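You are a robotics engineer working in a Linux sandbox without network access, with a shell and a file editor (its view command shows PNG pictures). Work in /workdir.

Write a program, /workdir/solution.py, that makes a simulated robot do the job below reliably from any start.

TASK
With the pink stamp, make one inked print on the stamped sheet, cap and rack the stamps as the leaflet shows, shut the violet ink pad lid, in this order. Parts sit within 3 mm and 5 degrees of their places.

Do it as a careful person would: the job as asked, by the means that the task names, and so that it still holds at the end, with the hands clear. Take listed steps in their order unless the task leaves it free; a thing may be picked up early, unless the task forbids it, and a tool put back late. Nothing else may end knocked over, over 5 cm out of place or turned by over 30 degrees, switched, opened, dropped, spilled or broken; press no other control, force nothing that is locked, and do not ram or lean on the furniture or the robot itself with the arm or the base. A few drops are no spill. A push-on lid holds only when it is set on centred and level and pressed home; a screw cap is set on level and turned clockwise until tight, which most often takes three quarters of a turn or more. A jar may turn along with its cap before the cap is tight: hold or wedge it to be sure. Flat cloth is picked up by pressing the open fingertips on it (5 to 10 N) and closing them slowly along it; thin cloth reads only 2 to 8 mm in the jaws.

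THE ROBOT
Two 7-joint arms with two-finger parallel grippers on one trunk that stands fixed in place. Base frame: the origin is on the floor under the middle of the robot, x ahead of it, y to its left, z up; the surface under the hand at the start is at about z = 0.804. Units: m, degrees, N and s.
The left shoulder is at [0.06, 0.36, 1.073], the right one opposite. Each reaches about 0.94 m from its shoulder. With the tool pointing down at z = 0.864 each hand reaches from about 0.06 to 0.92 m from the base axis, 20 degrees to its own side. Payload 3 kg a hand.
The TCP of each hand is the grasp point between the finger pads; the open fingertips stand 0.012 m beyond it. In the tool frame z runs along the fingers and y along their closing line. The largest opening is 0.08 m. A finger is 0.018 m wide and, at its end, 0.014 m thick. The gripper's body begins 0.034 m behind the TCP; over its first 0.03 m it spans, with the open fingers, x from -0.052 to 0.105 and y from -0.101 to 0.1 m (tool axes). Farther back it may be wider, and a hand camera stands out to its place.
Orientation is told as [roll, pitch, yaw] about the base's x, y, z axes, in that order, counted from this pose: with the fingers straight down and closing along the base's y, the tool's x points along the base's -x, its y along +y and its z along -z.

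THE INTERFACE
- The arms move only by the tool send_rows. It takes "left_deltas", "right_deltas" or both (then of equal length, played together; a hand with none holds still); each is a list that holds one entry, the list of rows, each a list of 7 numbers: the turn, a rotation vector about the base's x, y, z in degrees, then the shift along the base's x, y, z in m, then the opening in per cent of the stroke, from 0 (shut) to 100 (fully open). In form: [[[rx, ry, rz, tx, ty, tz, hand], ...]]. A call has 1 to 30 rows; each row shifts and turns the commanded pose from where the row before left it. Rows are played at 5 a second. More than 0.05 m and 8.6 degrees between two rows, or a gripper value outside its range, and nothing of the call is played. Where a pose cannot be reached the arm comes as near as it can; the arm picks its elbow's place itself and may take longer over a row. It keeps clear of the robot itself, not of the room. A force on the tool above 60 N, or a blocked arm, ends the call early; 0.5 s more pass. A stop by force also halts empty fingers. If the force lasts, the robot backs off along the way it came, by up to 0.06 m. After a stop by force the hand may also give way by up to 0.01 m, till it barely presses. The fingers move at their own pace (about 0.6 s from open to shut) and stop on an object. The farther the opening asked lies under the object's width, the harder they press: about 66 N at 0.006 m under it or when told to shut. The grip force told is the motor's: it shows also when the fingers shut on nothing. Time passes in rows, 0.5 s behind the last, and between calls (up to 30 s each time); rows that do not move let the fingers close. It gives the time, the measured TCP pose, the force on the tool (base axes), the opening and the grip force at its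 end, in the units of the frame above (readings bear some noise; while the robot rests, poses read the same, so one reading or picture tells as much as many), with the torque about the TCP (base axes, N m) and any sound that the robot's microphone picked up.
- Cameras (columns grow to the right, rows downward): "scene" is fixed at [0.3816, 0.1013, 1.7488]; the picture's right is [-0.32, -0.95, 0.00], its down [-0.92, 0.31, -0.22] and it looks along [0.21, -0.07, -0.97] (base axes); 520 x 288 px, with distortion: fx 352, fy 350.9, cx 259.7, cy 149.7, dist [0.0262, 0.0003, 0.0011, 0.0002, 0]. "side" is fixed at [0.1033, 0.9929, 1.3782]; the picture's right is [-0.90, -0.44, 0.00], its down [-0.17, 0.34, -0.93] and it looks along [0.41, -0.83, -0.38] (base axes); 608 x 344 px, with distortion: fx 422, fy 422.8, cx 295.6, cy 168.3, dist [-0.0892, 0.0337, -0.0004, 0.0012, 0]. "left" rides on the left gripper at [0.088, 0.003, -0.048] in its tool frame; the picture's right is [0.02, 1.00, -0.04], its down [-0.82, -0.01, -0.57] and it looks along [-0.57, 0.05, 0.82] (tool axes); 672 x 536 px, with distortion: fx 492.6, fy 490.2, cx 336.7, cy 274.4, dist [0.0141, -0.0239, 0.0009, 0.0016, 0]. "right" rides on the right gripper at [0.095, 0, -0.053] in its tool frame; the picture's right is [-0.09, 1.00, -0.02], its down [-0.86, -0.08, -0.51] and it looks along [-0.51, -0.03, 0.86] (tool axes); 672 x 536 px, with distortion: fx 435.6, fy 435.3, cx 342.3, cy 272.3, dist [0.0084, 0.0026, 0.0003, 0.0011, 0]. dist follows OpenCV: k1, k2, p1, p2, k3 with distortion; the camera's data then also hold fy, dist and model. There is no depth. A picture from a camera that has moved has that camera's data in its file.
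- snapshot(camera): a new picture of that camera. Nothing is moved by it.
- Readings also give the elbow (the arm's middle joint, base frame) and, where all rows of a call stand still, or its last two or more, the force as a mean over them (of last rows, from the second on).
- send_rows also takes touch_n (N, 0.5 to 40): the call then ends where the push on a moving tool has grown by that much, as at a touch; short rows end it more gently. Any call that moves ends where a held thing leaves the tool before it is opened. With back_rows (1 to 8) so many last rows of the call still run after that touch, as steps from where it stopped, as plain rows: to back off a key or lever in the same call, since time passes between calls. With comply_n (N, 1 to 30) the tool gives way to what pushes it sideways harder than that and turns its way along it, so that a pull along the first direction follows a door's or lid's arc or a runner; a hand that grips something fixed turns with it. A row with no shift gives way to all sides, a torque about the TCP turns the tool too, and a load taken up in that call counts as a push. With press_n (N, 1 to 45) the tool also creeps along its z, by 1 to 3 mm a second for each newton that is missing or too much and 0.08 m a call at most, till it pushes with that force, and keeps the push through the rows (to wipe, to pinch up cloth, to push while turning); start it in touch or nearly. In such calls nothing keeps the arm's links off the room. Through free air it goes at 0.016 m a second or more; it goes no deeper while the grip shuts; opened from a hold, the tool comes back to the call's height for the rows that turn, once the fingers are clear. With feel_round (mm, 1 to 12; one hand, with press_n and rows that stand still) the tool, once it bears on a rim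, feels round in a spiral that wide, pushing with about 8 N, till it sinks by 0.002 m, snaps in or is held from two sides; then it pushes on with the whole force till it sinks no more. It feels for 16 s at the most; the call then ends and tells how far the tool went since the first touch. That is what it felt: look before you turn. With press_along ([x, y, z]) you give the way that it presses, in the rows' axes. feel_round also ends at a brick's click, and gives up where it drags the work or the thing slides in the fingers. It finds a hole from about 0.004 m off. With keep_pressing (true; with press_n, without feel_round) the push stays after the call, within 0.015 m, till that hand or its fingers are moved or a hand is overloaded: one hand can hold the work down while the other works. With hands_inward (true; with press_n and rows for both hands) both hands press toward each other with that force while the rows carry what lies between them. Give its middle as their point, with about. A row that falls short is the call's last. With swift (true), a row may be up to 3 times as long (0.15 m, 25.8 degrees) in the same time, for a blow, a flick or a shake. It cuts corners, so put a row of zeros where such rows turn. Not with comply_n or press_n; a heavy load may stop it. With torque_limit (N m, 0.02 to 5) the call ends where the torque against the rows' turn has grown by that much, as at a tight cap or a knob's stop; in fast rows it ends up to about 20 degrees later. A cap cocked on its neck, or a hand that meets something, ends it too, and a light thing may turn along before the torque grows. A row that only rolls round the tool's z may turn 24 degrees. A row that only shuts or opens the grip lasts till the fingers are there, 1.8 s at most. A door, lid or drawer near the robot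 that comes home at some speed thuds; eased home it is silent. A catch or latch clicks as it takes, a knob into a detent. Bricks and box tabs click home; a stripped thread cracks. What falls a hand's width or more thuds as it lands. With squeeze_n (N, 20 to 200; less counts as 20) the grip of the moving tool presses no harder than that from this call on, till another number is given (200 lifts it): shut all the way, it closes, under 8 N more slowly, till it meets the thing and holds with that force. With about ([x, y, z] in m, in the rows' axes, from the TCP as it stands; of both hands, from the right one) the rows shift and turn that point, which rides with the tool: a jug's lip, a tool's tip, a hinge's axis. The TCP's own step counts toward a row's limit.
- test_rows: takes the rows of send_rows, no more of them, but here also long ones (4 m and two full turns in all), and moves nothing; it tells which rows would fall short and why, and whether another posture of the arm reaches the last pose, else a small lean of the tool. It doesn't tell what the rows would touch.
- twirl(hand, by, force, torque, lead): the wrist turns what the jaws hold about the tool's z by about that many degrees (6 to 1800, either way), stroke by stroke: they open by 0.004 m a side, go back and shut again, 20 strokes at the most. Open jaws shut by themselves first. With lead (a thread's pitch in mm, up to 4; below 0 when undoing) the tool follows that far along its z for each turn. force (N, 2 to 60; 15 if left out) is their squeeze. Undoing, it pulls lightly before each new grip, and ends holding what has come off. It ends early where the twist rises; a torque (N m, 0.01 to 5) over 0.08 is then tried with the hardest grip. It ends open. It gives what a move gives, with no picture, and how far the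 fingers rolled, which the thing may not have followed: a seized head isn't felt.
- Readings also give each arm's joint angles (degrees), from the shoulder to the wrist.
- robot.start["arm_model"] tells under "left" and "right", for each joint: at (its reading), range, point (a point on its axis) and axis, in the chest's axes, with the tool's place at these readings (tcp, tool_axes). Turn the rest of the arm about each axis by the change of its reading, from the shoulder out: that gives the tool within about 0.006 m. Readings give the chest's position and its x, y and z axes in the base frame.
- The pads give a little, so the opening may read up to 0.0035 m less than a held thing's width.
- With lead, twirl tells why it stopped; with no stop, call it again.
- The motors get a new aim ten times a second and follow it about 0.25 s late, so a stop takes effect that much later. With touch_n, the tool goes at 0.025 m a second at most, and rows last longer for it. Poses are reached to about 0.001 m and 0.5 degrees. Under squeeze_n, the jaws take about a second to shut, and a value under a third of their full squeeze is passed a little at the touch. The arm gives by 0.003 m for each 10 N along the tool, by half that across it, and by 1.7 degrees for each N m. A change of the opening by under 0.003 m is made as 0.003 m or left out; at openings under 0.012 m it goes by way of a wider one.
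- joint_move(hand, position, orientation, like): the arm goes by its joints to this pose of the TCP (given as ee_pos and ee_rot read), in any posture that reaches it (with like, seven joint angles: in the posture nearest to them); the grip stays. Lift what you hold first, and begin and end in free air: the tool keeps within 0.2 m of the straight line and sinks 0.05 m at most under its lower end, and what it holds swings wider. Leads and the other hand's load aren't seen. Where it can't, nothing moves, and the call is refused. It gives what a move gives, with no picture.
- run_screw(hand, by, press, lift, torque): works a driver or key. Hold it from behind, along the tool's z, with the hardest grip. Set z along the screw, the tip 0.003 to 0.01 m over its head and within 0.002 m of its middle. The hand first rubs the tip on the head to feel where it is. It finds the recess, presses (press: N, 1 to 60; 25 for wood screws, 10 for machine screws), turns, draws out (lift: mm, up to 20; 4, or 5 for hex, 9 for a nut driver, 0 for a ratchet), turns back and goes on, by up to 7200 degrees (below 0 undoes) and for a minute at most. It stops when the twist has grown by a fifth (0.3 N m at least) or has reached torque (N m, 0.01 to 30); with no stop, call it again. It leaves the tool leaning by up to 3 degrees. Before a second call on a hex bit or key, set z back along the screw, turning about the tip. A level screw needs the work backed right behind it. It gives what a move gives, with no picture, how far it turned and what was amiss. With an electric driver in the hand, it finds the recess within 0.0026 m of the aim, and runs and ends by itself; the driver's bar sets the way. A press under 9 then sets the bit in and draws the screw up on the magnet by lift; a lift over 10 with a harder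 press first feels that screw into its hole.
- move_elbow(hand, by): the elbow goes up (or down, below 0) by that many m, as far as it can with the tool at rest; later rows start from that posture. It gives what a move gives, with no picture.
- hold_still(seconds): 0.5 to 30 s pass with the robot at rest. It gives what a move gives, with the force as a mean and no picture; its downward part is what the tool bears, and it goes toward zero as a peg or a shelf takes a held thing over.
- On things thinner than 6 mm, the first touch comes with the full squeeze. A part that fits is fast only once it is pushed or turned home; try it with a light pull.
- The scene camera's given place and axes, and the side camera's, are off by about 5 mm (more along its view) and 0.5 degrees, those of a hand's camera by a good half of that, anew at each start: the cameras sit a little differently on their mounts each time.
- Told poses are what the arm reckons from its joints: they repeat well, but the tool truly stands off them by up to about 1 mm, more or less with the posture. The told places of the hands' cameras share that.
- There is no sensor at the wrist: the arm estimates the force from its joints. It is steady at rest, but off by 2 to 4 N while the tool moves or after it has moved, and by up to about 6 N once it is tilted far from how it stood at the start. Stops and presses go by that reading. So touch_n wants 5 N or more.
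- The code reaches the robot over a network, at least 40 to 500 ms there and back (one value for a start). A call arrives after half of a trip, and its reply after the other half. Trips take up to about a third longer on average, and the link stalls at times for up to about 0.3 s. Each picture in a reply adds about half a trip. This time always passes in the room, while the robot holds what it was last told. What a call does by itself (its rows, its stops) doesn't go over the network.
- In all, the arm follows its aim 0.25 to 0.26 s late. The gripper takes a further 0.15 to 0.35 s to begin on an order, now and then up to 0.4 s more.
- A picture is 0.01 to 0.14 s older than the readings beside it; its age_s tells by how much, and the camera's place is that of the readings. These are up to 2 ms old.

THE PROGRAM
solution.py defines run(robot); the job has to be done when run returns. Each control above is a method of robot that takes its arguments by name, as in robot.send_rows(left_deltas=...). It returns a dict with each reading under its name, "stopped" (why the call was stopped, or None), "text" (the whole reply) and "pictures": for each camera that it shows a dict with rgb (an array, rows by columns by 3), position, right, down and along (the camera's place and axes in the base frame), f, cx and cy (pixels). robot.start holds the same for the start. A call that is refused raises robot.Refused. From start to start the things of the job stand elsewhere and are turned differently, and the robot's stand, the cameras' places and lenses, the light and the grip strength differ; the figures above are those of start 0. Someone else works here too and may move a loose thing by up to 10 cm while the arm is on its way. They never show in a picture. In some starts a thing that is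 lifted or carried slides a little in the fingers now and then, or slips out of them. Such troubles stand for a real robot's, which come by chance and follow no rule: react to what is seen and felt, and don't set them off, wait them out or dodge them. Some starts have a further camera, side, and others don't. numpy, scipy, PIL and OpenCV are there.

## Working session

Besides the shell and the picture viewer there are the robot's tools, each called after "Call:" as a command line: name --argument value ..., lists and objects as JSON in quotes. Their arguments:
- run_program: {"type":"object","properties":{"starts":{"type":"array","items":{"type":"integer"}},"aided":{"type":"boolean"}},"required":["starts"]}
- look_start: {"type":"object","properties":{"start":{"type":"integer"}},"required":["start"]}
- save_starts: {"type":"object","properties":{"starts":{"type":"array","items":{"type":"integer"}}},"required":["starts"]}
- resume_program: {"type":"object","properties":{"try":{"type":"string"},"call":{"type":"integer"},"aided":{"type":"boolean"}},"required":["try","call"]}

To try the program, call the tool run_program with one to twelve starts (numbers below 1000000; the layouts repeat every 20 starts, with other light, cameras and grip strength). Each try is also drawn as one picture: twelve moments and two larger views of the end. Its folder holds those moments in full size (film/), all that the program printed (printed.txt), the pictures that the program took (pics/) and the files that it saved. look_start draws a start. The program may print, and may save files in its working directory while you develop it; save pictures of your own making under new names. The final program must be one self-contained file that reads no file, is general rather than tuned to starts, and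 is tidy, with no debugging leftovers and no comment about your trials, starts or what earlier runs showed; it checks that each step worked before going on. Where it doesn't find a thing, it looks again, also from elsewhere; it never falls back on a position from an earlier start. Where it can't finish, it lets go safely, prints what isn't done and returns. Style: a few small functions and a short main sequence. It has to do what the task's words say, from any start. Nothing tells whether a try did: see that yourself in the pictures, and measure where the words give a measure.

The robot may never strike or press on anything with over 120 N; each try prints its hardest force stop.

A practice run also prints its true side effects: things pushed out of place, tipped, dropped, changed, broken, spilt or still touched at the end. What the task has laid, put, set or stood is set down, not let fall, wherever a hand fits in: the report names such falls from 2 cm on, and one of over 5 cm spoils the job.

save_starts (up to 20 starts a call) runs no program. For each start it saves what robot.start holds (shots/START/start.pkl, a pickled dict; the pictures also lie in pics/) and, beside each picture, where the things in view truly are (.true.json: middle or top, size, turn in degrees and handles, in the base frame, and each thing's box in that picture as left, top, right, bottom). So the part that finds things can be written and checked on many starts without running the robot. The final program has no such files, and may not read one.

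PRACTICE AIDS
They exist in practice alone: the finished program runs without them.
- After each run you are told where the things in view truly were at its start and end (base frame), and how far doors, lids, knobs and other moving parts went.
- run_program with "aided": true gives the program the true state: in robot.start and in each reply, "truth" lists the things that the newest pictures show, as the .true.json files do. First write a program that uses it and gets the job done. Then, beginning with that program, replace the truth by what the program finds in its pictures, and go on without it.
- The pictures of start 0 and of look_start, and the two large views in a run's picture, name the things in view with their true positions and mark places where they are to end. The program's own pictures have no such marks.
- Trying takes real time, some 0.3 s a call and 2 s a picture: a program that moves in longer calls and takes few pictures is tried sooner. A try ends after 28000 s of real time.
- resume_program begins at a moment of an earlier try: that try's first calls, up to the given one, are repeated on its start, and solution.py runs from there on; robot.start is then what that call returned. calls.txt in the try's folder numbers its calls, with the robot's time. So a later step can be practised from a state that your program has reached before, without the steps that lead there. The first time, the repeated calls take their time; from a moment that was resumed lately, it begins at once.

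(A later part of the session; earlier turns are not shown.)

```bash
cd /workdir && sed -n 1,420p solution.py
```

```text
"""Print with the pink stamp, cap and rack the three stamps, and shut the violet ink pad.

The table is found by touch, everything else by fitting wire models to the hand cameras' pictures.
Each stamp gets the cap of its own colour and, as the leaflet shows, the hole behind its own label.
Each step is checked by sight, force or sound, and done anew where it did not work.
"""
import itertools
from contextlib import suppress

import cv2
import numpy as np
from scipy.optimize import least_squares
from scipy.spatial.transform import Rotation as Rot

MM = 0.001
X, Y, Z = np.eye(3)
RANDOM = np.random.default_rng(0)
NOMINAL_TOP = 0.80                          # rough table height, only to aim the first pictures
DESK = ((0.22, -0.70), (1.00, 0.65))        # the searched area: lowest and highest x, y


class Trouble(Exception):
    """A step did not go as planned."""


def unit(v):
    return v / (np.linalg.norm(v, axis=-1, keepdims=True) + 1e-12)


def euler(roll=0.0, pitch=0.0, yaw=0.0):
    return Rot.from_euler("xyz", [roll, pitch, yaw], degrees=True)


class View:
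    """A picture together with the camera that took it."""

    def __init__(self, picture, mount=np.zeros(6), palette=None):
        self.palette = palette
        self.rgb = np.ascontiguousarray(picture["rgb"], np.uint8)
        self.clear = np.ones(self.rgb.shape[:2], np.float32)
        self.lens = np.array([[picture["f"], 0, picture["cx"]],
                              [0, picture.get("fy", picture["f"]), picture["cy"]], [0, 0, 1]])
        self.dist = np.array(picture.get("dist", np.zeros(5)), float)
        self.told_pos = np.array(picture["position"], float)
        self.told_axes = np.array([picture[k] for k in ("right", "down", "along")], float).T
        self.remount(mount)

    def remount(self, mount):
        """Correct the told camera pose by a shift and a turn in the camera's own axes."""
        self.pos = self.told_pos + self.told_axes @ mount[:3]
        self.axes = self.told_axes @ Rot.from_rotvec(mount[3:]).as_matrix()

    def project(self, points):
        local = (points - self.pos) @ self.axes
        depth = np.maximum(local[..., 2], 1e-3)
        x, y = local[..., 0] / depth, local[..., 1] / depth
        k1, k2, p1, p2, k3 = self.dist
        r2 = np.minimum(x * x + y * y, 1.5)
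        radial = 1 + r2 * (k1 + r2 * (k2 + r2 * k3))
        u = x * radial + 2 * p1 * x * y + p2 * (r2 + 2 * x * x)
        v = y * radial + 2 * p2 * x * y + p1 * (r2 + 2 * y * y)
        return np.stack([u, v], -1) * np.diag(self.lens)[:2] + self.lens[:2, 2]

    def hide(self, corners):
        """Mark what a convex body with these corners covers as not in view."""
        cv2.fillConvexPoly(self.clear, cv2.convexHull(self.project(corners).astype(np.int32)), 0)

    def rays(self, pixels):
        flat = cv2.undistortPoints(np.array(pixels, float).reshape(-1, 1, 2), self.lens, self.dist)[:, 0]
        return unit(np.c_[flat, np.ones(len(flat))] @ self.axes.T)

    def sample(self, image, points):
        """The image's values where an (m, n, 3) array of points shows; zero outside the picture."""
        return cv2.remap(image, self.project(points).astype(np.float32), None, cv2.INTER_LINEAR)


# ---------------------------------------------------------------- camera mounts, table, leaflet

def level_grid(low, high, step, z):
    """An (m, n, 3) array of points at height z; rows run along x and columns along y."""
    x, y = np.meshgrid(np.arange(low[0], high[0], step), np.arange(low[1], high[1], step), indexing="ij")
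    return np.dstack([x, y, np.full(x.shape, z)])


def features(view):
    """SIFT features of the picture and of its plan view, as camera-frame rays and descriptors."""
    sift = cv2.SIFT_create(1500, contrastThreshold=0.008, enable_precise_upscale=True)
    grey = (255 * np.sqrt(view.rgb.mean(2) / 255)).astype(np.uint8)
    keys, described = sift.detectAndCompute(grey, None)
    step, coarse = 0.7 * MM, level_grid(*DESK, 0.01, NOMINAL_TOP)
    shown = coarse[view.sample(grey, coarse) > 0]
    plan = view.sample(grey, level_grid(shown.min(0), shown.max(0), step, NOMINAL_TOP))
    inside = cv2.erode((plan > 0).astype(np.uint8), np.ones((15, 15)))
    plan_keys, plan_described = sift.detectAndCompute(plan, inside)
    spots = np.array([(*k.pt[::-1], 0) for k in plan_keys]) * step + shown.min(0)
    pixels = np.r_[[k.pt for k in keys], view.project(spots)]
    return view.rays(pixels) @ view.axes, np.r_[described, plan_described]


def crossing(a, rays_a, b, rays_b):
    """Where pairs of rays meet, by how much they miss, and the sine of their angle."""
    rays_a, rays_b, base = rays_a @ a.axes.T, rays_b @ b.axes.T, b.pos - a.pos
    normal = np.cross(rays_a, rays_b)
    sine = np.linalg.norm(normal, axis=1) + 1e-9
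    reach = (np.cross(base, rays_b) * normal).sum(1) / sine ** 2
    return a.pos + rays_a * reach[:, None], normal @ base / sine, sine


def matched_rays(views):
    pairs = []
    for (a, (rays_a, keys_a)), (b, (rays_b, keys_b)) in itertools.combinations(
            [(view, features(view)) for view in views], 2):
        good = [m for m, rival in cv2.BFMatcher().knnMatch(keys_a, keys_b, k=2)
                if m.distance < 0.78 * rival.distance]
        rays_a, rays_b = rays_a[[m.queryIdx for m in good]], rays_b[[m.trainIdx for m in good]]
        points, miss, sine = crossing(a, rays_a, b, rays_b)
        sane = (abs(miss) < 15 * MM) & (sine > 0.15) & (abs(points[:, 2] - NOMINAL_TOP - 0.05) < 0.09)
        pairs.append((a, rays_a[sane], b, rays_b[sane]))
    return pairs


def calibrate(views, top):
    """From one hand's pictures of a table of this height: the error of its camera's mount, and 3-D points."""
    pairs = matched_rays(views)

    def triangulate(mount):
        for view in views:
            view.remount(mount)
        return [np.concatenate(column) for column in zip(*(crossing(*pair) for pair in pairs))]

    def residuals(mount, on_table):
        points, miss, sine = triangulate(mount)
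        errors = np.r_[miss, on_table * sine * (points[:, 2] - top)] / (0.7 * MM)
        return np.r_[0.4 * np.sign(errors) * np.sqrt(np.log1p(errors ** 2)), mount[:3] / 0.003, mount[3:] / 0.005]

    mount, on_table = np.zeros(6), False
    for band in (12, 4, 2):
        mount = least_squares(residuals, mount, x_scale=MM, args=(on_table,)).x
        points, miss, _ = triangulate(mount)
        on_table = abs(points[:, 2] - top) < band * MM
    if on_table.sum() < 15:
        raise Trouble("pictures and touch disagree about the table's height")
    return mount, points[abs(miss) < MM]


def leaflet_plane(points, top):
    """The sloping face that rises behind the work, as (normal toward the robot, offset)."""
    raised = points[points[:, 2] > top + 0.032]
    best, plane = 15, (-X, -DESK[1][0])
    for trio in RANDOM.choice(raised, (600, 3)) if len(raised) > best else []:
        normal = unit(np.cross(trio[1] - trio[0], trio[2] - trio[0]))
        near = raised[abs((raised - trio[0]) @ normal) < 2 * MM]
        if abs(normal[0]) > 0.5 and len(near) > best:
            normal = np.linalg.svd(near - near.mean(0), full_matrices=False)[2][2]
            normal *= -np.sign(normal[0])
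            best, plane = len(near), (normal, near.mean(0) @ normal)
    return plane


# ---------------------------------------------------------------- wire models fitted to edges

def log_colour(rgb, blur):
    """Per pixel: log brightness, log red over green and log blue over green."""
    red, green, blue = cv2.split(np.log(cv2.GaussianBlur(rgb.astype(np.float32), (0, 0), blur) + 8))
    return np.dstack([(red + green + blue) / 3, red - green, blue - green])


def edge_maps(view):
    """The picture's edges as doubled-angle vectors, one map for each of BLURS."""
    if not hasattr(view, "edges"):
        colour = log_colour(view.rgb, 0.8)
        dx, dy = cv2.Scharr(colour, -1, 1, 0) / 32, cv2.Scharr(colour, -1, 0, 1) / 32
        doubled = np.dstack([(dx * dx - dy * dy).sum(2), (2 * dx * dy).sum(2)])
        strength = np.sqrt(np.linalg.norm(doubled, axis=2)) + 1e-6
        doubled /= (strength * (0.012 + 1.6 * cv2.GaussianBlur(strength, (0, 0), 2.5)))[..., None]
        view.edges = [cv2.GaussianBlur(doubled, (0, 0), blur) for blur in BLURS]
    return view.edges


def edge_support(view, points, tangents, level=0):
    """How well an edge of the picture runs along each tangent, for (poses, points, 3) arrays."""
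    pixels = view.project(points)
    du, dv = np.moveaxis(view.project(points + 0.3 * MM * tangents) - pixels, -1, 0)
    edges = cv2.remap(edge_maps(view)[level], pixels.astype(np.float32), None, cv2.INTER_LINEAR)
    return (edges[..., 0] * (dv * dv - du * du) - 2 * edges[..., 1] * du * dv) / (du * du + dv * dv + 1e-9)


def fit(views, wire, pose, shifts, turns=(), rounds=12):
    """Move a pose (position, rotation) till its wire model lies on the pictures' edges.

    shifts and turns are vectors that give the directions and ranges of the search.
    Returns the pose and the mean edge support of what is in view."""
    moves = np.array([[*v, 0, 0, 0] for v in shifts] + [[0, 0, 0, *v] for v in turns])
    mean, spread = np.zeros(len(moves)), np.eye(len(moves))
    place, rot = pose
    for count in [900] + [220] * rounds + [1]:
        trials = np.clip(mean + RANDOM.standard_normal((count, len(moves))) @ np.linalg.cholesky(spread).T, -4, 4)
        trials[0] = mean
        steps = trials @ moves
        places, rots = place + steps[:, :3], Rot.from_rotvec(steps[:, 3:], degrees=True) * rot
        back, support = rots.inv().as_matrix(), []
        for view in views:
            points, tangents = wire(view, (places[0], rots[0]))
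            points = points @ back + places[:, None]
            scatter = view.project(points[:30]).std(0).mean()
            support.append(edge_support(view, points, tangents @ back, np.searchsorted(BLURS[1:], scatter / 3)))
        support = np.concatenate(support, 1)
        score = support.mean(1)
        best = trials[np.argsort(0.002 * (trials ** 2).sum(1) - score)[:20]]
        spread = 0.25 * spread + 0.75 * (best - best.mean(0)).T @ (best - best.mean(0)) / len(best)
        mean = best[:8].mean(0)
    return (places[0], rots[0]), score[0] / max(0.55, np.mean(support != 0))


def circle(radius, centre, count=40):
    angle = np.linspace(0, 2 * np.pi, count, endpoint=False)[:, None]
    spoke = np.cos(angle) * X + np.sin(angle) * Y
    return centre + radius * spoke, np.cross(Z, spoke)


def line(start, end, gap=1.5):
    count = max(2, int(np.linalg.norm(end - start) / gap))
    points = start + (np.arange(count)[:, None] + 0.5) / count * (end - start)
    return points, np.tile(unit(end - start), (count, 1))


def rectangle(width, depth, centre, gap=4):
    corners = centre + np.array([[1, 1, 0], [-1, 1, 0], [-1, -1, 0], [1, -1, 0]]) * [width / 2, depth / 2, 0]
    return [line(corners[i - 1], corners[i], gap) for i in range(4)]


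def joined(curves):
    """Curves drawn in millimetres as one wire model in metres."""
    points, tangents = map(np.concatenate, zip(*curves))
    return points * MM, tangents


class Flat:
    """Wire model whose edges all show from above."""

    def __init__(self, *curves):
        self.wire = joined(curves)

    def __call__(self, view, pose):
        return self.wire


class Turned:
    """Wire model of a round part, from its sections (height, outer and inner radius in mm) bottom to top.

    Its origin is the middle of its height."""

    def __init__(self, name, *sections):
        self.name = name
        heights, self.outer, self.inner = np.array(sections, float).T
        self.levels = np.r_[0, np.cumsum(heights)] - heights.sum() / 2
        self.half = self.levels[-1] * MM
        self.rings = []
        outer = np.r_[0, self.outer, 0]
        for level, below, above in zip(self.levels, outer, outer[1:]):
            self.rings += [circle(r, level * Z, int(3.5 * r)) for r in {below, above} if r and below != above]
        self.rings += [circle(self.inner[i], self.levels[i] * Z, 30) for i in (0, -1) if self.inner[i]]

    def solid(self, points):
        height, radius = points[..., 2] / MM, np.hypot(points[..., 0], points[..., 1]) / MM
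        section = np.searchsorted(self.levels[1:-1], height)
        return (abs(height) < self.levels[-1]) & (radius < self.outer[section] - 0.1) & (radius >= self.inner[section])

    def depth(self, rot):
        """How far the part reaches below its middle when it is turned like this."""
        upward = np.clip(rot.apply(Z)[2], -1, 1)
        lowest_ends = np.minimum(upward * self.levels[:-1], upward * self.levels[1:])
        return MM * np.max(self.outer * np.sqrt(1 - upward ** 2) - lowest_ends)

    def __call__(self, view, pose):
        place, rot = pose
        eye = rot.inv().apply(view.pos - place)
        side = unit(np.cross(Z, eye))
        limbs = [line(sign * r * side + low * Z, sign * r * side + high * Z)
                 for low, high, r in zip(self.levels, self.levels[1:], self.outer) for sign in (1, -1)]
        points, tangents = joined(self.rings + limbs)
        sight = points + unit(eye - points) * np.geomspace(0.5 * MM, 40 * MM, 28)[:, None, None]
        seen = ~self.solid(sight).any(0)
        return points[seen], tangents[seen]


BLURS = (0.5, 1.2, 2.5, 5.0)
KNOB = [(15.6, 6.6, 0), (2.8, 8.9, 3.85)]
STAMP = Turned("stamp", (2.7, 9.0, 0), (5.4, 10.8, 0), (5.3, 12.15, 0), *KNOB)
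CAP = Turned("cap", (8.0, 13.08, 10.93), (1.6, 13.08, 0))
CAPPED = Turned("capped stamp", (9.8, 13.08, 0), (6.1, 12.15, 0), *KNOB)
HOLES = np.array([[-48, 12, 0], [0, 12, 0], [48, 12, 0]])
LABELS = HOLES - 32 * Y
STAND = Flat(*rectangle(156, 72, 0 * Z, 8), *(circle(13.6, hole) for hole in HOLES),
             *(side for label in LABELS for side in rectangle(41, 24.3, label)))
PAD = Flat(*rectangle(82.3, 51.6, -30 * Y), *rectangle(86.5, 56.5, -30 * Y - Z))
LID = Flat(*rectangle(88.9, 57.6, 29.4 * Y - 0.4 * Z))
STAND_HEIGHT, HINGE_HEIGHT = 24 * MM, 8.5 * MM


# ---------------------------------------------------------------- finding the things

SURE = 0.53                                 # edge support from which a part counts as seen
COLOURS = ("pink", "teal", "cream")
HUES = {"pink": (-22, 30), "cream": (-72, 19), "teal": (180, 30), "violet": (80, 45)}   # middle, half width


def palette_of(views):
    """The log colour of white paper in these pictures, and that of the table's wood relative to it."""
    colours = np.concatenate([log_colour(view.rgb, 1.2)[::4, ::4].reshape(-1, 3) for view in views])
    blue = colours @ [1, -1 / 3, 2 / 3]
    white = np.median(colours[blue > np.percentile(blue, 92)], 0)
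    return {"white": white, "wood": np.median(colours[colours[:, 2] < np.median(colours[:, 2])], 0) - white}


def tint_at(view, points):
    """Log colour relative to white at an (m, n, 3) array of points, and which of them are in view."""
    if not hasattr(view, "tint"):
        view.tint = np.dstack([log_colour(view.rgb, 1.0) - view.palette["white"], view.clear])
    tint = view.sample(view.tint.astype(np.float32), points)
    return tint[..., :3], tint[..., 3] > 0.99


def has_hue(tint, colour):
    middle, width = HUES[colour]
    chroma = (tint[..., 1] + 1j * tint[..., 2]) * np.exp(-1j * np.radians(middle))
    return (abs(np.angle(chroma, deg=True)) < width) & (abs(chroma) > 0.09) & (tint[..., 2] > -0.7)


def smooth(image, pixels):
    return cv2.GaussianBlur(image.astype(np.float32), (0, 0), pixels)


def peaks(score, grid, count, floor):
    tops = (score == cv2.dilate(score, np.ones((11, 11)))) & (score > floor)
    return grid[tops][np.argsort(-score[tops])[:count]]


def placed(pose, offsets):
    """Points given in millimetres in a pose's own axes."""
    return pose[0] + MM * np.asarray(offsets) @ pose[1].as_matrix().T


def best_fit(views, wire, poses, shifts, turns=()):
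    """The best of the fits from several first guesses."""
    if len(poses) > 1:
        poses = [max((fit(views, wire, pose, shifts, turns, 5) for pose in poses), key=lambda f: f[1])[0]]
        shifts, turns = 0.4 * np.array(shifts), 0.4 * np.array(turns)
    return fit(views, wire, poses[0], shifts, turns)


def colour_at(view, points):
    """The name of the stamp colour that prevails at these points, or None."""
    tint = tint_at(view, points[None])[0]
    shares = [np.mean(has_hue(tint, colour) & (tint[..., 0] > -1.4)) for colour in COLOURS]
    return COLOURS[np.argmax(shares)] if max(shares) > 0.4 else None


def in_front(leaflet, points):
    """How far the points are from the leaflet's face, on the robot's side."""
    return points @ leaflet[0] - leaflet[1]


def covers(pose, low, high, points):
    """Which points lie over a rectangle given by two corners in millimetres in a pose's own axes."""
    local = ((points - pose[0]) @ pose[1].as_matrix())[..., :2] / MM
    return ((local > low) & (local < high)).all(-1)


def ground(desk, points):
    """The points, moved up or down onto what lies there: the stand, the pad or the table."""
    height = np.maximum(STAND_HEIGHT * covers(desk.stand, (-78, -36), (78, 36), points),
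                        HINGE_HEIGHT * covers(desk.pad, (-43, -58), (43, 58), points))
    return points * [1, 1, 0] + np.multiply.outer(desk.top + height, Z)


def part_seeds(view, desk, colour, near, within):
    """Places in the picture where a small patch of this colour stands out from its surroundings."""
    grid = ground(desk, level_grid(*DESK, 2 * MM, desk.top)) + 0.012 * Z
    tint, seen = tint_at(view, grid)
    soft = smooth(tint * [0.4, 1, 1], 1.2)
    around = [np.linalg.norm(soft - np.roll(soft, step[:2], (0, 1)), axis=2)
              for step in circle(13, 0 * Z, 12)[0].round().astype(int)]
    contrast = np.minimum(np.sort(around, 0)[2], 0.6) * has_hue(smooth(tint, 1), colour) * (tint[..., 0] > -1.6)
    score = smooth(cv2.morphologyEx(contrast, cv2.MORPH_OPEN, np.ones((4, 4))), 4)
    free = seen & (in_front(desk.leaflet, grid) > 0.02) & (np.linalg.norm((grid - near)[..., :2], axis=2) < within)
    return peaks(score * free, grid, 6, 0.03)


def fit_upright(view, desk, shape, seed):
    return fit([view], shape, (ground(desk, seed) + shape.half * Z, euler()), np.diag([4, 4, 0.7]) * MM)


def shows_plainly(view, shape, pose):
    """Whether a part lies well inside the picture, and a stamp is not seen end-on, like any round patch."""
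    pixel, slant = view.project(pose[0]), abs(pose[1].apply(Z) @ unit(pose[0] - view.pos))
    return min(*pixel, *(view.rgb.shape[1::-1] - pixel)) > 25 and (shape is CAP or slant < 0.88)


def fit_tumbled(views, desk, shape, seed):
    """Fit a part that lies or leans anyhow near the seed. A second picture tells its height."""
    rots = [euler(), euler(180)] + [euler(0, tilt, yaw) for tilt in (25, 55, 80, 98, 120) for yaw in range(0, 360, 20)]
    around = level_grid(np.full(2, -0.012), np.full(2, 0.013), 2 * MM, 0).reshape(-1, 3)
    view, sight, guesses = views[0], seed - views[0].pos, []
    for rot in rots:
        middle = seed + sight * (ground(desk, seed)[2] + shape.depth(rot) - seed[2]) / sight[2]
        points, tangents = (rot.apply(column[::2]) for column in shape(view, (middle, rot)))
        support = edge_support(view, middle + around[:, None] + points, tangents, 1).mean(1)
        pose = middle + around[support.argmax()], rot
        guesses.append((pose, support.max() * len(points) ** 0.3 * shows_plainly(view, shape, pose)))
    guesses = [pose for pose, _ in sorted(guesses, key=lambda guess: -guess[1])[:5]]
    shifts = [1.5 * MM * X, 1.5 * MM * Y, (8 if len(views) > 1 else 1) * MM * unit(sight)]
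    pose, support = best_fit(views, shape, guesses, shifts, 6 * np.eye(3))
    on_labels = covers(desk.stand, (-70, -32), (70, 5), pose[0])     # their pictures give edges of their own
    return pose, (support - 0.1 * on_labels) * shows_plainly(view, shape, pose)


def is_fallen(pose):
    return abs(pose[1].apply(Z)[2]) < 0.7
```

```bash
cd /workdir && sed -n 420,960p solution.py
```

```text
def is_tidy(desk, shape, pose):
    """Whether a part stands level on the table itself, a stamp on its die."""
    upward = pose[1].apply(Z)[2]
    return (abs(upward) if shape is CAP else upward) > 0.97 and abs(pose[0][2] - shape.half - desk.top) < 4 * MM


def gapes(view, cap):
    """Whether the mouth of a cap that lies flat shows from above."""
    mouth, along = joined([circle(CAP.inner[0], CAP.levels[-1] * Z)])
    return edge_support(view, cap[0] + mouth[None], along).mean() > 0.5


def ranked(fits, view, shape, colour, least):
    """Those of the fits that have enough edge support and the right colour, the best first."""
    core = np.concatenate([circle(4.5, share * shape.levels[-1] * Z, 12)[0] for share in (-0.2, 0.2, 0.6)])
    return [(pose, support) for pose, support in sorted(fits, key=lambda found: -found[1])
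            if support > least and colour_at(view, placed(pose, core)) == colour]


def find_standing(view, desk, shape, colour, near=np.zeros(3), within=2.0):
    """The pose of a part of this shape and colour that stands on the table, or None."""
    fits = [fit_upright(view, desk, shape, seed) for seed in part_seeds(view, desk, colour, near, within)]
    for pose, support in ranked(fits, view, shape, colour, SURE):
        if shape is CAP and fit_upright(view, desk, STAMP, pose[0])[1] > max(SURE, support - 0.28):
            continue                            # a stamp's foot looks much like a cap
        if is_tidy(desk, shape, pose):
            return (pose[0], euler(180)) if shape is CAP and gapes(view, pose) else pose
    return None


def find_tumbled(views, desk, shape, colour, near=np.zeros(3), within=2.0):
    """Poses in which a part of this shape and colour may lie, the likeliest first."""
    fits = [fit_tumbled(views, desk, shape, seed) for seed in part_seeds(views[0], desk, colour, near, within)]
    poses = []
    for pose, _ in ranked(fits, views[0], shape, colour, 0.62 if shape is CAP else 0.44):
        is_new = all(level_distance(pose[0], place) > 0.01 for place, _ in poses)
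        if is_new and (shape is not CAP or fit_tumbled(views, desk, STAMP, pose[0])[1] < 0.44):
            poses.append(pose)
    return poses


def hue_map(views, colour, grid, lightest=1.0):
    """For each grid point, the share of the pictures in which it has this colour."""
    tints = [tint_at(view, grid) for view in views]
    votes = sum(has_hue(tint, colour) & (tint[..., 0] < lightest) & seen for tint, seen in tints)
    return votes / (0.5 + sum(seen for _, seen in tints))


def nearest_views(views, point, count=3):
    """The pictures that have this point closest to their middle."""
    return sorted(views, key=lambda view: np.linalg.norm(view.project(point) - view.lens[:2, 2] * [1, 0.8]))[:count]


def find_stand(views, desk):
    """The pose of the stand's top and the colours of its labels, or None."""
    grid = level_grid(*DESK, 2 * MM, desk.top + STAND_HEIGHT)
    teal = smooth(hue_map(views, "teal", grid), 8) * (in_front(desk.leaflet, grid) > 0)
    for seed in peaks(teal, grid, 3, 0.05):
        close, guesses = nearest_views(views, seed), []
        for yaw, label in itertools.product(range(0, 360, 15), LABELS):
            pose = placed((seed, euler(yaw=yaw)), -label), euler(yaw=yaw)
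            if set(label_colours(close[0], pose)) == set(COLOURS):
                guesses.append(pose)
        if guesses:
            pose, support = best_fit(close, STAND, guesses, [4 * MM * X, 4 * MM * Y, MM * Z], [6 * Z])
            if support > 0.5 and set(label_colours(close[0], pose)) == set(COLOURS):
                return pose, label_colours(close[0], pose)
    return None


def label_colours(view, stand):
    patch = np.array([[x, y, 0] for x in (-15, -12, 12, 15) for y in (-6, 0, 6)])
    return [colour_at(view, placed(stand, label + patch)) for label in LABELS]


def lid_support(views, pad):
    """The best edge support for an open lid that is hinged at this pose."""
    turns = (pad[1] * Rot.from_rotvec(np.outer(np.arange(80), X), degrees=True)).inv().as_matrix()
    points, tangents = LID.wire
    return np.mean([edge_support(view, pad[0] + points @ turns, tangents @ turns, 1) for view in views], (0, 2)).max()


def find_pad(views, desk):
    """The pose of the open violet pad (origin on the hinge, y away from the felt), or None."""
    grid = level_grid(*DESK, MM, desk.top + HINGE_HEIGHT / 2)
    rim = hue_map(views, "violet", grid, -0.8) > 0.4
    count, patches = cv2.connectedComponents(cv2.dilate(rim.astype(np.uint8), np.ones((5, 5))))
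    for patch in np.argsort(-np.bincount(patches[rim], minlength=count))[:min(3, count - 1)]:
        centre, (long, short), yaw = cv2.minAreaRect(grid[rim & (patches == patch)][:, :2].astype(np.float32))
        rot = euler(yaw=yaw + 90 * (long < short))
        centre = np.r_[centre, desk.top + HINGE_HEIGHT]
        close = nearest_views(views, centre, 4)
        pad, support = fit(close, PAD, (placed((centre, rot), 30 * Y), rot), np.diag([3, 3, 0.5]) * MM, [4 * Z])
        if support > 0.35 and min(long, short) > 0.03:
            sides = pad, (placed(pad, -60 * Y), euler(yaw=180) * pad[1])
            likely = desk.pad[1].apply(Y) if desk.pad else 0.1 * X      # as before, or away from the user
            return max(sides, key=lambda side: lid_support(close, side) + side[1].apply(Y) @ likely)
    return None


def paper_and_ink(views, grid):
    """Which points of a level grid are clean paper, and which are inked paper."""
    clean, inked, count = 0, 0, 0.5
    for view in views:
        tint, seen = tint_at(view, grid)
        relief = tint[..., 0] - cv2.morphologyEx(tint[..., 0], cv2.MORPH_CLOSE, np.ones((9, 9)))
        neutral = (abs(tint[..., 1]) < 0.12) & (abs(tint[..., 2] + 0.03) < 0.17) & (tint[..., 0] > -1.0)
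        clean = clean + (seen & neutral & (relief > -0.12))
        inked = inked + (seen & (tint[..., 2] > 0.12) & (relief < -0.15))
        count = count + seen
    return clean / count > 0.28, inked / count > 0.28


def clearance(free):
    return cv2.distanceTransform(np.pad(free, 1).astype(np.uint8), cv2.DIST_L2, 5)[1:-1, 1:-1]


def find_blank(views, desk):
    """A roomy blank place near the prints that the stamped sheet already bears, or None."""
    grid = level_grid(*DESK, MM, desk.top)
    clean, inked = paper_and_ink(views, grid)
    free = (in_front(desk.leaflet, grid) > 5 * MM) & ~covers(desk.pad, (-55, -70), (55, 70), grid)
    paper = cv2.morphologyEx((clean & free).astype(np.uint8), cv2.MORPH_CLOSE, np.ones((15, 15)))
    count, sheets = cv2.connectedComponents(paper)
    prints = np.bincount(sheets[inked & free & (paper > 0)], minlength=count)
    if prints.max() < 150:
        return None
    sheet = free & (sheets == prints.argmax())
    room = MM * clearance(sheet & clean & ~inked)
    handy = np.median(grid[sheet & inked], 0) - 0.05 * X
    score = np.minimum(room, 0.055) - 0.2 * np.linalg.norm(grid - handy, axis=2)
    return grid.reshape(-1, 3)[score.argmax()] if room.flat[score.argmax()] > 0.02 else None


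def bare_wood(view, grid):
    """Which points of a level grid show the table itself."""
    tint, seen = tint_at(view, grid)
    tint, wood = smooth(tint, 1), view.palette["wood"]
    return seen & (abs(tint[..., 1] - wood[1]) < 0.15) & (tint[..., 2] < 0.55 * wood[2])


def find_bare(view, desk, near):
    """A clear place on the table close to this one."""
    grid = level_grid(near[:2] - 0.16, near[:2] + 0.16, 2 * MM, desk.top)
    wood = cv2.morphologyEx(bare_wood(view, grid).astype(np.uint8), cv2.MORPH_CLOSE, np.ones((5, 5)))
    score = np.minimum(2 * MM * clearance(wood), 0.08) - 0.3 * np.linalg.norm((grid - near)[..., :2], axis=2)
    return grid.reshape(-1, 3)[score.argmax()]


def hits_leaflet(desk, place, yaw):
    """Whether the gripper's body would touch the leaflet with the fingers at this place."""
    corners = placed((place, euler(yaw=yaw)), [[35, 101, 45], [35, -101, 45], [-105, 0, 60]])
    return in_front(desk.leaflet, corners).min() < 5 * MM


def finger_marks(place, yaw):
    """The points of a level plane on which the open fingers come down, as an (m, n, 3) array."""
    marks = level_grid((-12, 17), (13, 38), 2, 0)
    return placed((place, euler(yaw=yaw)), np.r_[marks, -marks])


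def crowding(view, desk, place, yaw):
    """From 0, where a hand that takes something here meets nothing else, up to 2."""
    marks = finger_marks(np.r_[place[:2], desk.top + 0.012], yaw)
    return np.mean(~bare_wood(view, marks) & tint_at(view, marks)[1]) + hits_leaflet(desk, place, yaw)


# ---------------------------------------------------------------- the hands

TIP = 12.3 * MM                             # fingertips beyond the TCP
FINGER = np.array([(x, y, z) for x in (-12, 12) for y, z in ((-1, -14), (17, -14), (-1, 30), (32, 30))])
GENTLE, FIRM = 30, 200                      # limits of the squeeze for carrying and for pressing home
HARDEST_PUSH = 49
UPRIGHT_REACH, LEANING_REACH = 0.775, 0.82  # from the shoulder, with the tool upright and leaning out
TIPPING_YAW = 65                            # toward a hand's own side, where its wrist can swing widest
POSTURE = [-15, 10, 15, 130, 0, 40, 0]      # joint angles with the elbow up and a little outward


def need(found, what):
    if found is None:
        raise Trouble(f"cannot find {what}")
    return found


def named(part):
    return f"the {part[1]} {part[0].name}"


def wrapped(angle, period=360):
    return (angle + period / 2) % period - period / 2


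def level_distance(a, b):
    return np.linalg.norm(a[:2] - b[:2])


def lower_end(shape, pose):
    return pose[0] - pose[1].apply(shape.half * Z)


class Hand:
    """One arm with its gripper and camera. Poses are (position, rotation from pointing straight down)."""

    def __init__(self, desk, side):
        self.desk, self.side = desk, side
        self.sign = 1 if side == "left" else -1
        self.shoulder = np.array(desk.robot.start["arm_model"][side]["point"][0])
        self.aim, self.opening_asked = self.pose, 0.08
        self.load = self.hold = None            # (shape, colour), and its pose in the hand's axes
        self.mount, self.palette = np.zeros(6), None
        view = View(desk.robot.start["pictures"][side])
        self.eye, self.gaze = self.aim[1].inv().apply([view.pos - self.aim[0], view.axes[:, 2]])

    @property
    def other(self):
        return next(hand for hand in self.desk.hands if hand is not self)

    @property
    def pose(self):
        return np.array(self.desk.reading[self.side + "_ee_pos"]), euler(*self.desk.reading[self.side + "_ee_rot"])

    @property
    def opening(self):
        return self.desk.reading[self.side + "_opening"]

    @property
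    def force(self):
        return np.array(self.desk.reading[self.side + "_ft_force"])

    @property
    def load_pose(self):
        place, rot = self.pose
        return place + rot.apply(self.hold[0]), rot * self.hold[1]

    @property
    def load_end(self):
        return lower_end(self.load[0], self.load_pose)

    @property
    def holds_straight(self):
        return self.hold[1].apply(Z)[2] > 0.9

    def distance(self, place):
        return level_distance(place, self.shoulder)

    def heading(self, place):
        """A yaw halfway between straight ahead and straight away from the shoulder."""
        return np.degrees(np.arctan2(*(place - self.shoulder)[1::-1])) / 2

    def send(self, steps, **options):
        rows = [[*map(float, step), self.opening_asked / 0.0008] for step in steps]
        reply = self.desk.reading = self.desk.robot.send_rows(**{self.side + "_deltas": [rows]}, **options)
        self.desk.heard += "".join(text for text in reply["text"].splitlines() if "heard" in text)
        for step in steps:
            self.aim = self.aim[0] + step[3:], Rot.from_rotvec(step[:3], degrees=True) * self.aim[1]
        if reply["stopped"] or "press_n" in options:
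            self.aim = self.pose
        for hand in self.desk.hands:
            if hand.load and (hand.opening < 6 * MM or hand is self and "left the tool" in str(reply["stopped"])):
                hand.load = None
                raise Trouble(f"the {hand.side} hand lost what it held")
        if reply["stopped"] and "touch_n" not in options:
            raise Trouble(f"the {self.side} arm was stopped: {reply['stopped']}")
        return reply

    def wait(self, rows=2, **options):
        return self.send(np.zeros((rows, 6)), **options)

    def grip(self, opening, **options):
        self.opening_asked = opening
        return self.wait(1, **options)

    def move(self, *poses, step=0.045, rest=0, **options):
        """Go through the poses along straight lines."""
        steps, (place, rot) = [], self.aim
        for next_place, next_rot in poses:
            whole = np.r_[(next_rot * rot.inv()).as_rotvec(degrees=True), next_place - place]
            count = int(max(np.linalg.norm(whole[:3]) / 8, np.linalg.norm(whole[3:]) / step)) + 1
            steps += [whole / count] * count
            place, rot = next_place, next_rot
        steps += [np.zeros(6)] * rest
        for first in range(0, len(steps), 30):
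            reply = self.send(steps[first:first + 30], **options)
            if reply["stopped"]:
                break
        return reply

    def shift(self, by, **options):
        return self.move((self.aim[0] + by, self.aim[1]), **options)

    def reach(self, *poses, within=MM):
        """Go through the poses and correct till the readings show the last one."""
        place, rot = poses[-1]
        for _ in range(4):
            self.move(*poses, rest=2)
            if np.linalg.norm(place - self.pose[0]) > 3 * MM:
                self.wait(3)
            miss = np.linalg.norm(place - self.pose[0])
            if miss < within and (rot * self.pose[1].inv()).magnitude() < np.radians(1):
                return
            self.aim, poses = self.pose, poses[-1:]
        if miss > within + 2 * MM:
            raise Trouble(f"the {self.side} hand cannot reach {place.round(3)}")

    def creep(self, mouth, way):
        """Bring the load's end up to a mouth in short steps, each of which corrects the sideways error."""
        for gap in (7, 4, 1.5) + (4, 1.5) * 3:
            self.shift(mouth - gap * MM * way - self.load_end, step=4 * MM, rest=1)
            if gap < 2 and np.linalg.norm(np.cross(mouth - self.load_end, way)) < 0.3 * MM:
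                break

    def over(self, pose):
        """The pose, raised if need be till fingers and load clear everything on the table."""
        hanging = max(TIP, np.linalg.norm(self.load_end - self.pose[0])) if self.load else TIP
        return np.r_[pose[0][:2], max(pose[0][2], self.desk.top + self.desk.headroom + hanging)], pose[1]

    def park(self, busy=np.zeros(3)):
        """Wait on the hand's own side, clear of the other hand and of where that is going."""
        extra = max(0, self.sign * busy[1] - 0.06, self.sign * self.other.aim[0][1] - 0.06)
        pose = self.desk.inboard(0.35 * self.sign) + extra * (self.sign * Y - 0.35 * X) + 0.11 * Z, euler()
        if level_distance(self.aim[0], pose[0]) > 0.03:
            self.reach(self.over(self.aim), pose, within=0.03)
            self.untwist()

    def untwist(self):
        """Bring back an elbow that has wandered sideways, without moving the tool."""
        if abs(self.desk.reading[self.side + "_joint angles"][2] - POSTURE[2]) > 20:
            with suppress(self.desk.robot.Refused):
                self.desk.reading = self.desk.robot.joint_move(hand=self.side, position=self.aim[0].tolist(),
                                                               orientation=[0, 0, 0], like=POSTURE)
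                self.aim = self.pose

    def travel(self, pose, within=MM):
        """Get the other arm out of the way, then go up, across and down to the pose."""
        self.other.park(pose[0])
        self.reach(self.over(self.aim), self.over(pose), pose, within=within)

    def look(self):
        view = View(self.desk.robot.snapshot(camera=self.side)["pictures"][self.side], self.mount, self.palette)
        for side in (1, -1):
            view.hide(placed(self.pose, (FINGER + self.opening / 2 / MM * Y) * [1, side, 1]))
        return view

    def look_at(self, place, distance, pitch=0, yaw=0):
        rot = euler(0, pitch, yaw)
        self.travel((np.r_[place[:2], self.desk.top] - rot.apply(self.eye + distance * self.gaze), rot), 0.02)
        if not self.load and self.opening < 0.07:
            self.grip(0.08)
        return self.look()

    def fit_load(self, view):
        """Where the load is, as either hand's picture shows it."""
        axes = self.pose[1].as_matrix().T
        for scope in (1, 2.5):
            pose, support = fit([view], self.load[0], self.load_pose, 2 * MM * scope * axes,
                                [axes[0], 2.5 * scope ** 2 * axes[1]])
            if (pose[1] * self.load_pose[1].inv()).magnitude() < np.radians(6.5):     # too little to tell
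                pose = fit([view], self.load[0], (pose[0], self.load_pose[1]), MM * axes)[0]
            if support > 0.38:
                return pose
        raise Trouble(f"cannot make out what the {self.side} hand holds")

    def gauge(self):
        """Take a picture and measure in it how the load sits in the fingers."""
        view = self.look()
        (place, rot), (centre, turn) = self.pose, self.fit_load(view)
        self.hold = rot.inv().apply(centre - place), rot.inv() * turn
        return view

    def carrying(self, end, rot):
        """The hand's pose that puts the load's lower end there, and its axis along the rotation's z."""
        if not self.holds_straight:
            raise Trouble(f"the load has turned in the {self.side} hand")
        rot = rot * Rot.align_vectors([Z], [self.hold[1].apply(Z)])[0]
        return end - rot.apply(lower_end(self.load[0], self.hold)), rot

    def release(self):
        """Open the fingers and draw them back off the load."""
        shape, width, self.load = self.load[0], self.opening, None
        if shape is not CAP and self.holds_straight:        # wipe the knob out of the fingertips' grooves
            self.grip(width + 8 * MM)
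            self.shift(-3.5 * MM * Z, step=1.5 * MM, rest=1, touch_n=8)
        self.grip(width + 0.02)
        self.shift(self.aim[1].apply(0.035 * Z), step=0.008)


class Desk:
    """The robot and what it has learnt about the table in this run."""

    def __init__(self, robot):
        self.robot, self.reading = robot, robot.start
        self.top, self.headroom = NOMINAL_TOP, 62 * MM      # the latter clears the racked stamps
        self.leaflet = self.stand = self.labels = self.pad = self.blank = None
        self.tries, self.heard = 0, ""          # of the step in hand
        self.sheet_touched = False
        self.bare = np.zeros(3)                 # where a part was last put down
        self.parts = {}                         # (shape, colour): pose when last seen
        self.hands = [Hand(self, "right"), Hand(self, "left")]

    def inboard(self, y):
        """The place on the table at this y that is well away from both the leaflet and the front edge."""
        place = np.array([0.43, y, self.top])
        if self.leaflet:
            place[0] = np.clip(place[0] - in_front(self.leaflet, place) / self.leaflet[0][0] - 0.28, 0.40, 0.60)
        return place

    def nearest_hand(self, *places):
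        return min(self.hands, key=lambda hand: max(map(hand.distance, places)))

    def holder(self, part):
        return next((hand for hand in self.hands if hand.load == part), None)


# ---------------------------------------------------------------- looking round

# x, y to the hand's own side, distance, pitch, yaw toward the hand's own side
SURVEY = [(0.66, 0.23, 0.42, 5, 0), (0.64, 0.02, 0.32, 0, 55), (0.67, 0.0, 0.28, -18, -10),
          (0.66, 0.02, 0.32, -10, -65), (0.60, 0.04, 0.42, 14, 0)]
SEARCH = [(0.60, 0.04, 0.38, 14, 0), (0.62, 0.23, 0.38, 10, 10), (0.40, 0.10, 0.36, 22, 0),
          (0.44, 0.42, 0.36, 12, 30), (0.72, 0.10, 0.30, 12, -30)]


def wide_view(hand, x, y, distance, pitch, yaw):
    return hand.look_at(np.array([x, y * hand.sign]), distance, pitch, yaw * hand.sign)


def feel_table(hand, view):
    """The table's height, by touching a bare place with the fingertips."""
    place = find_bare(view, hand.desk, 0.47 * X + 0.05 * hand.sign * Y)
    hand.opening_asked = 0.02
    hand.travel((np.r_[place[:2], NOMINAL_TOP + TIP + 0.03], euler()))
    if not hand.shift(-0.06 * Z, step=2.1 * MM, touch_n=6)["stopped"]:
        raise Trouble("cannot feel the table")
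    hand.shift(4 * MM * Z, rest=1)
    hand.shift(-0.03 * Z, step=1.2 * MM, touch_n=6)
    return hand.pose[0][2] - TIP


def survey(desk):
    """Calibrate both hand cameras and find the table, leaflet, stand, pad and sheet."""
    views, points, tops = [], [], []
    for hand in desk.hands:
        own = [wide_view(hand, *where) for where in SURVEY]
        hand.palette = palette_of(own)
        for view in own:
            view.palette = hand.palette
        desk.top = feel_table(hand, own[-1])
        hand.move(hand.over(hand.aim))
        hand.mount, seen = calibrate(own, desk.top)
        views, points, tops = views + own, points + [seen], tops + [desk.top]
    if np.ptp(tops) > 4 * MM:
        raise Trouble("the hands disagree about the table's height")
    desk.top = np.mean(tops)
    desk.leaflet = leaflet_plane(np.concatenate(points), desk.top)
    desk.stand, desk.labels = search(desk, find_stand, "the stand", views)
    desk.pad = search(desk, find_pad, "the violet pad", views)
    desk.blank = search(desk, find_blank, "the stamped sheet", views)


def search(desk, finder, what, views=()):
    """What the finder makes of the given pictures, or else of new ones from other places."""
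    found = finder(views, desk) if views else None
    places = np.roll(SEARCH, -(desk.tries // 2), 0)
    for where, hand in itertools.product(places, sorted(desk.hands, key=lambda hand: abs(hand.aim[0][1]))):
        if found is None:
            found = finder([wide_view(hand, *where)], desk)
    return need(found, what)


def lean_for(hand, *places):
    """How far the tool has to lean outward to reach all these places."""
    return np.clip((max(map(hand.distance, places)) - UPRIGHT_REACH) / 0.0032, 0, 14)


def close_view(hand, place, distance=0.19, turn=0):
    return hand.look_at(place, distance, -lean_for(hand, place), hand.heading(place) + turn)


def examine(hand, part, place):
    """Look for a tumbled part from two sides. Returns its pose, or None, and one of the pictures."""
    views = [close_view(hand, place, 0.22, turn) for turn in RANDOM.uniform(-15, 15) + np.array([25, -25])]
    for pair in (views, views[::-1]):
        if poses := find_tumbled(pair, hand.desk, *part, place, 0.06):
            return poses[0], pair[0]
    return None, views[0]


def locate(desk, part):
    """The pose of a loose part: as last seen, or else as found by looking round."""
    def finder(views, desk):
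        for other in itertools.product((STAMP, CAP), COLOURS):
            if not desk.tries and other != part and other not in desk.parts and not desk.holder(other):
                if pose := find_standing(views[0], desk, *other):
                    desk.parts[other] = pose
        pose = find_standing(views[0], desk, *part)
        for place, _ in find_tumbled(views, desk, *part)[:2] if desk.tries and not pose else []:
            pose = pose or examine(desk.nearest_hand(place), part, place)[0]
        return pose

    if part not in desk.parts:
        desk.parts[part] = search(desk, finder, named(part))
    return desk.parts[part]


# ---------------------------------------------------------------- picking up and putting down

def inspect(hand, part):
    """Look closely at a standing part. Returns the picture; raises Trouble if the part is not as last seen."""
    before = locate(hand.desk, part)
    view = close_view(hand, before[0])
    del hand.desk.parts[part]
    pose = need(find_standing(view, hand.desk, *part, before[0], 0.15), f"{named(part)} where it was")
    hand.desk.parts[part] = pose
    if level_distance(pose[0], before[0]) > 0.015 or pose[1].apply(Z) @ before[1].apply(Z) < 0:
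        raise Trouble(f"{named(part)} lies differently now")
    return view


def drag_clear(hand, shape, pose):
    """Press the shut fingers on a hemmed-in part and draw it toward the open table."""
    thickest = placed(pose, -5 * Z) if is_fallen(pose) and shape is not CAP else pose[0]
    hand.move(hand.over(hand.aim), step=0.015)
    hand.opening_asked = 0
    hand.travel((thickest + (shape.depth(pose[1]) + TIP + 0.03) * Z, euler(0, -lean_for(hand, thickest))))
    hand.shift(-0.038 * Z, step=2 * MM, touch_n=6)
    if hand.pose[0][2] - TIP < thickest[2] + shape.depth(pose[1]) + 4 * MM:
        hand.shift(0.035 * unit((hand.desk.inboard(0) - 0.05 * X - thickest) * [1, 1, 0]), step=2.5 * MM, press_n=6)


def close_on(hand, part, grasp, opening=0.038):
    """Come down on a part, making sure on the way that it is still there, and lift it."""
    desk, shape = hand.desk, part[0]
    pose = desk.parts.pop(part)
    hand.opening_asked = opening
    hand.travel((grasp[0] + 0.045 * Z, grasp[1]))
    hand.move((grasp[0] + 0.02 * Z, grasp[1]), step=5 * MM, rest=1, touch_n=9)
    view = hand.look()
    now, support = fit([view], shape, pose, np.diag([2, 2, 0.3]) * MM)
    if support < (0.5 if is_tidy(desk, shape, pose) else 0.36):
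```

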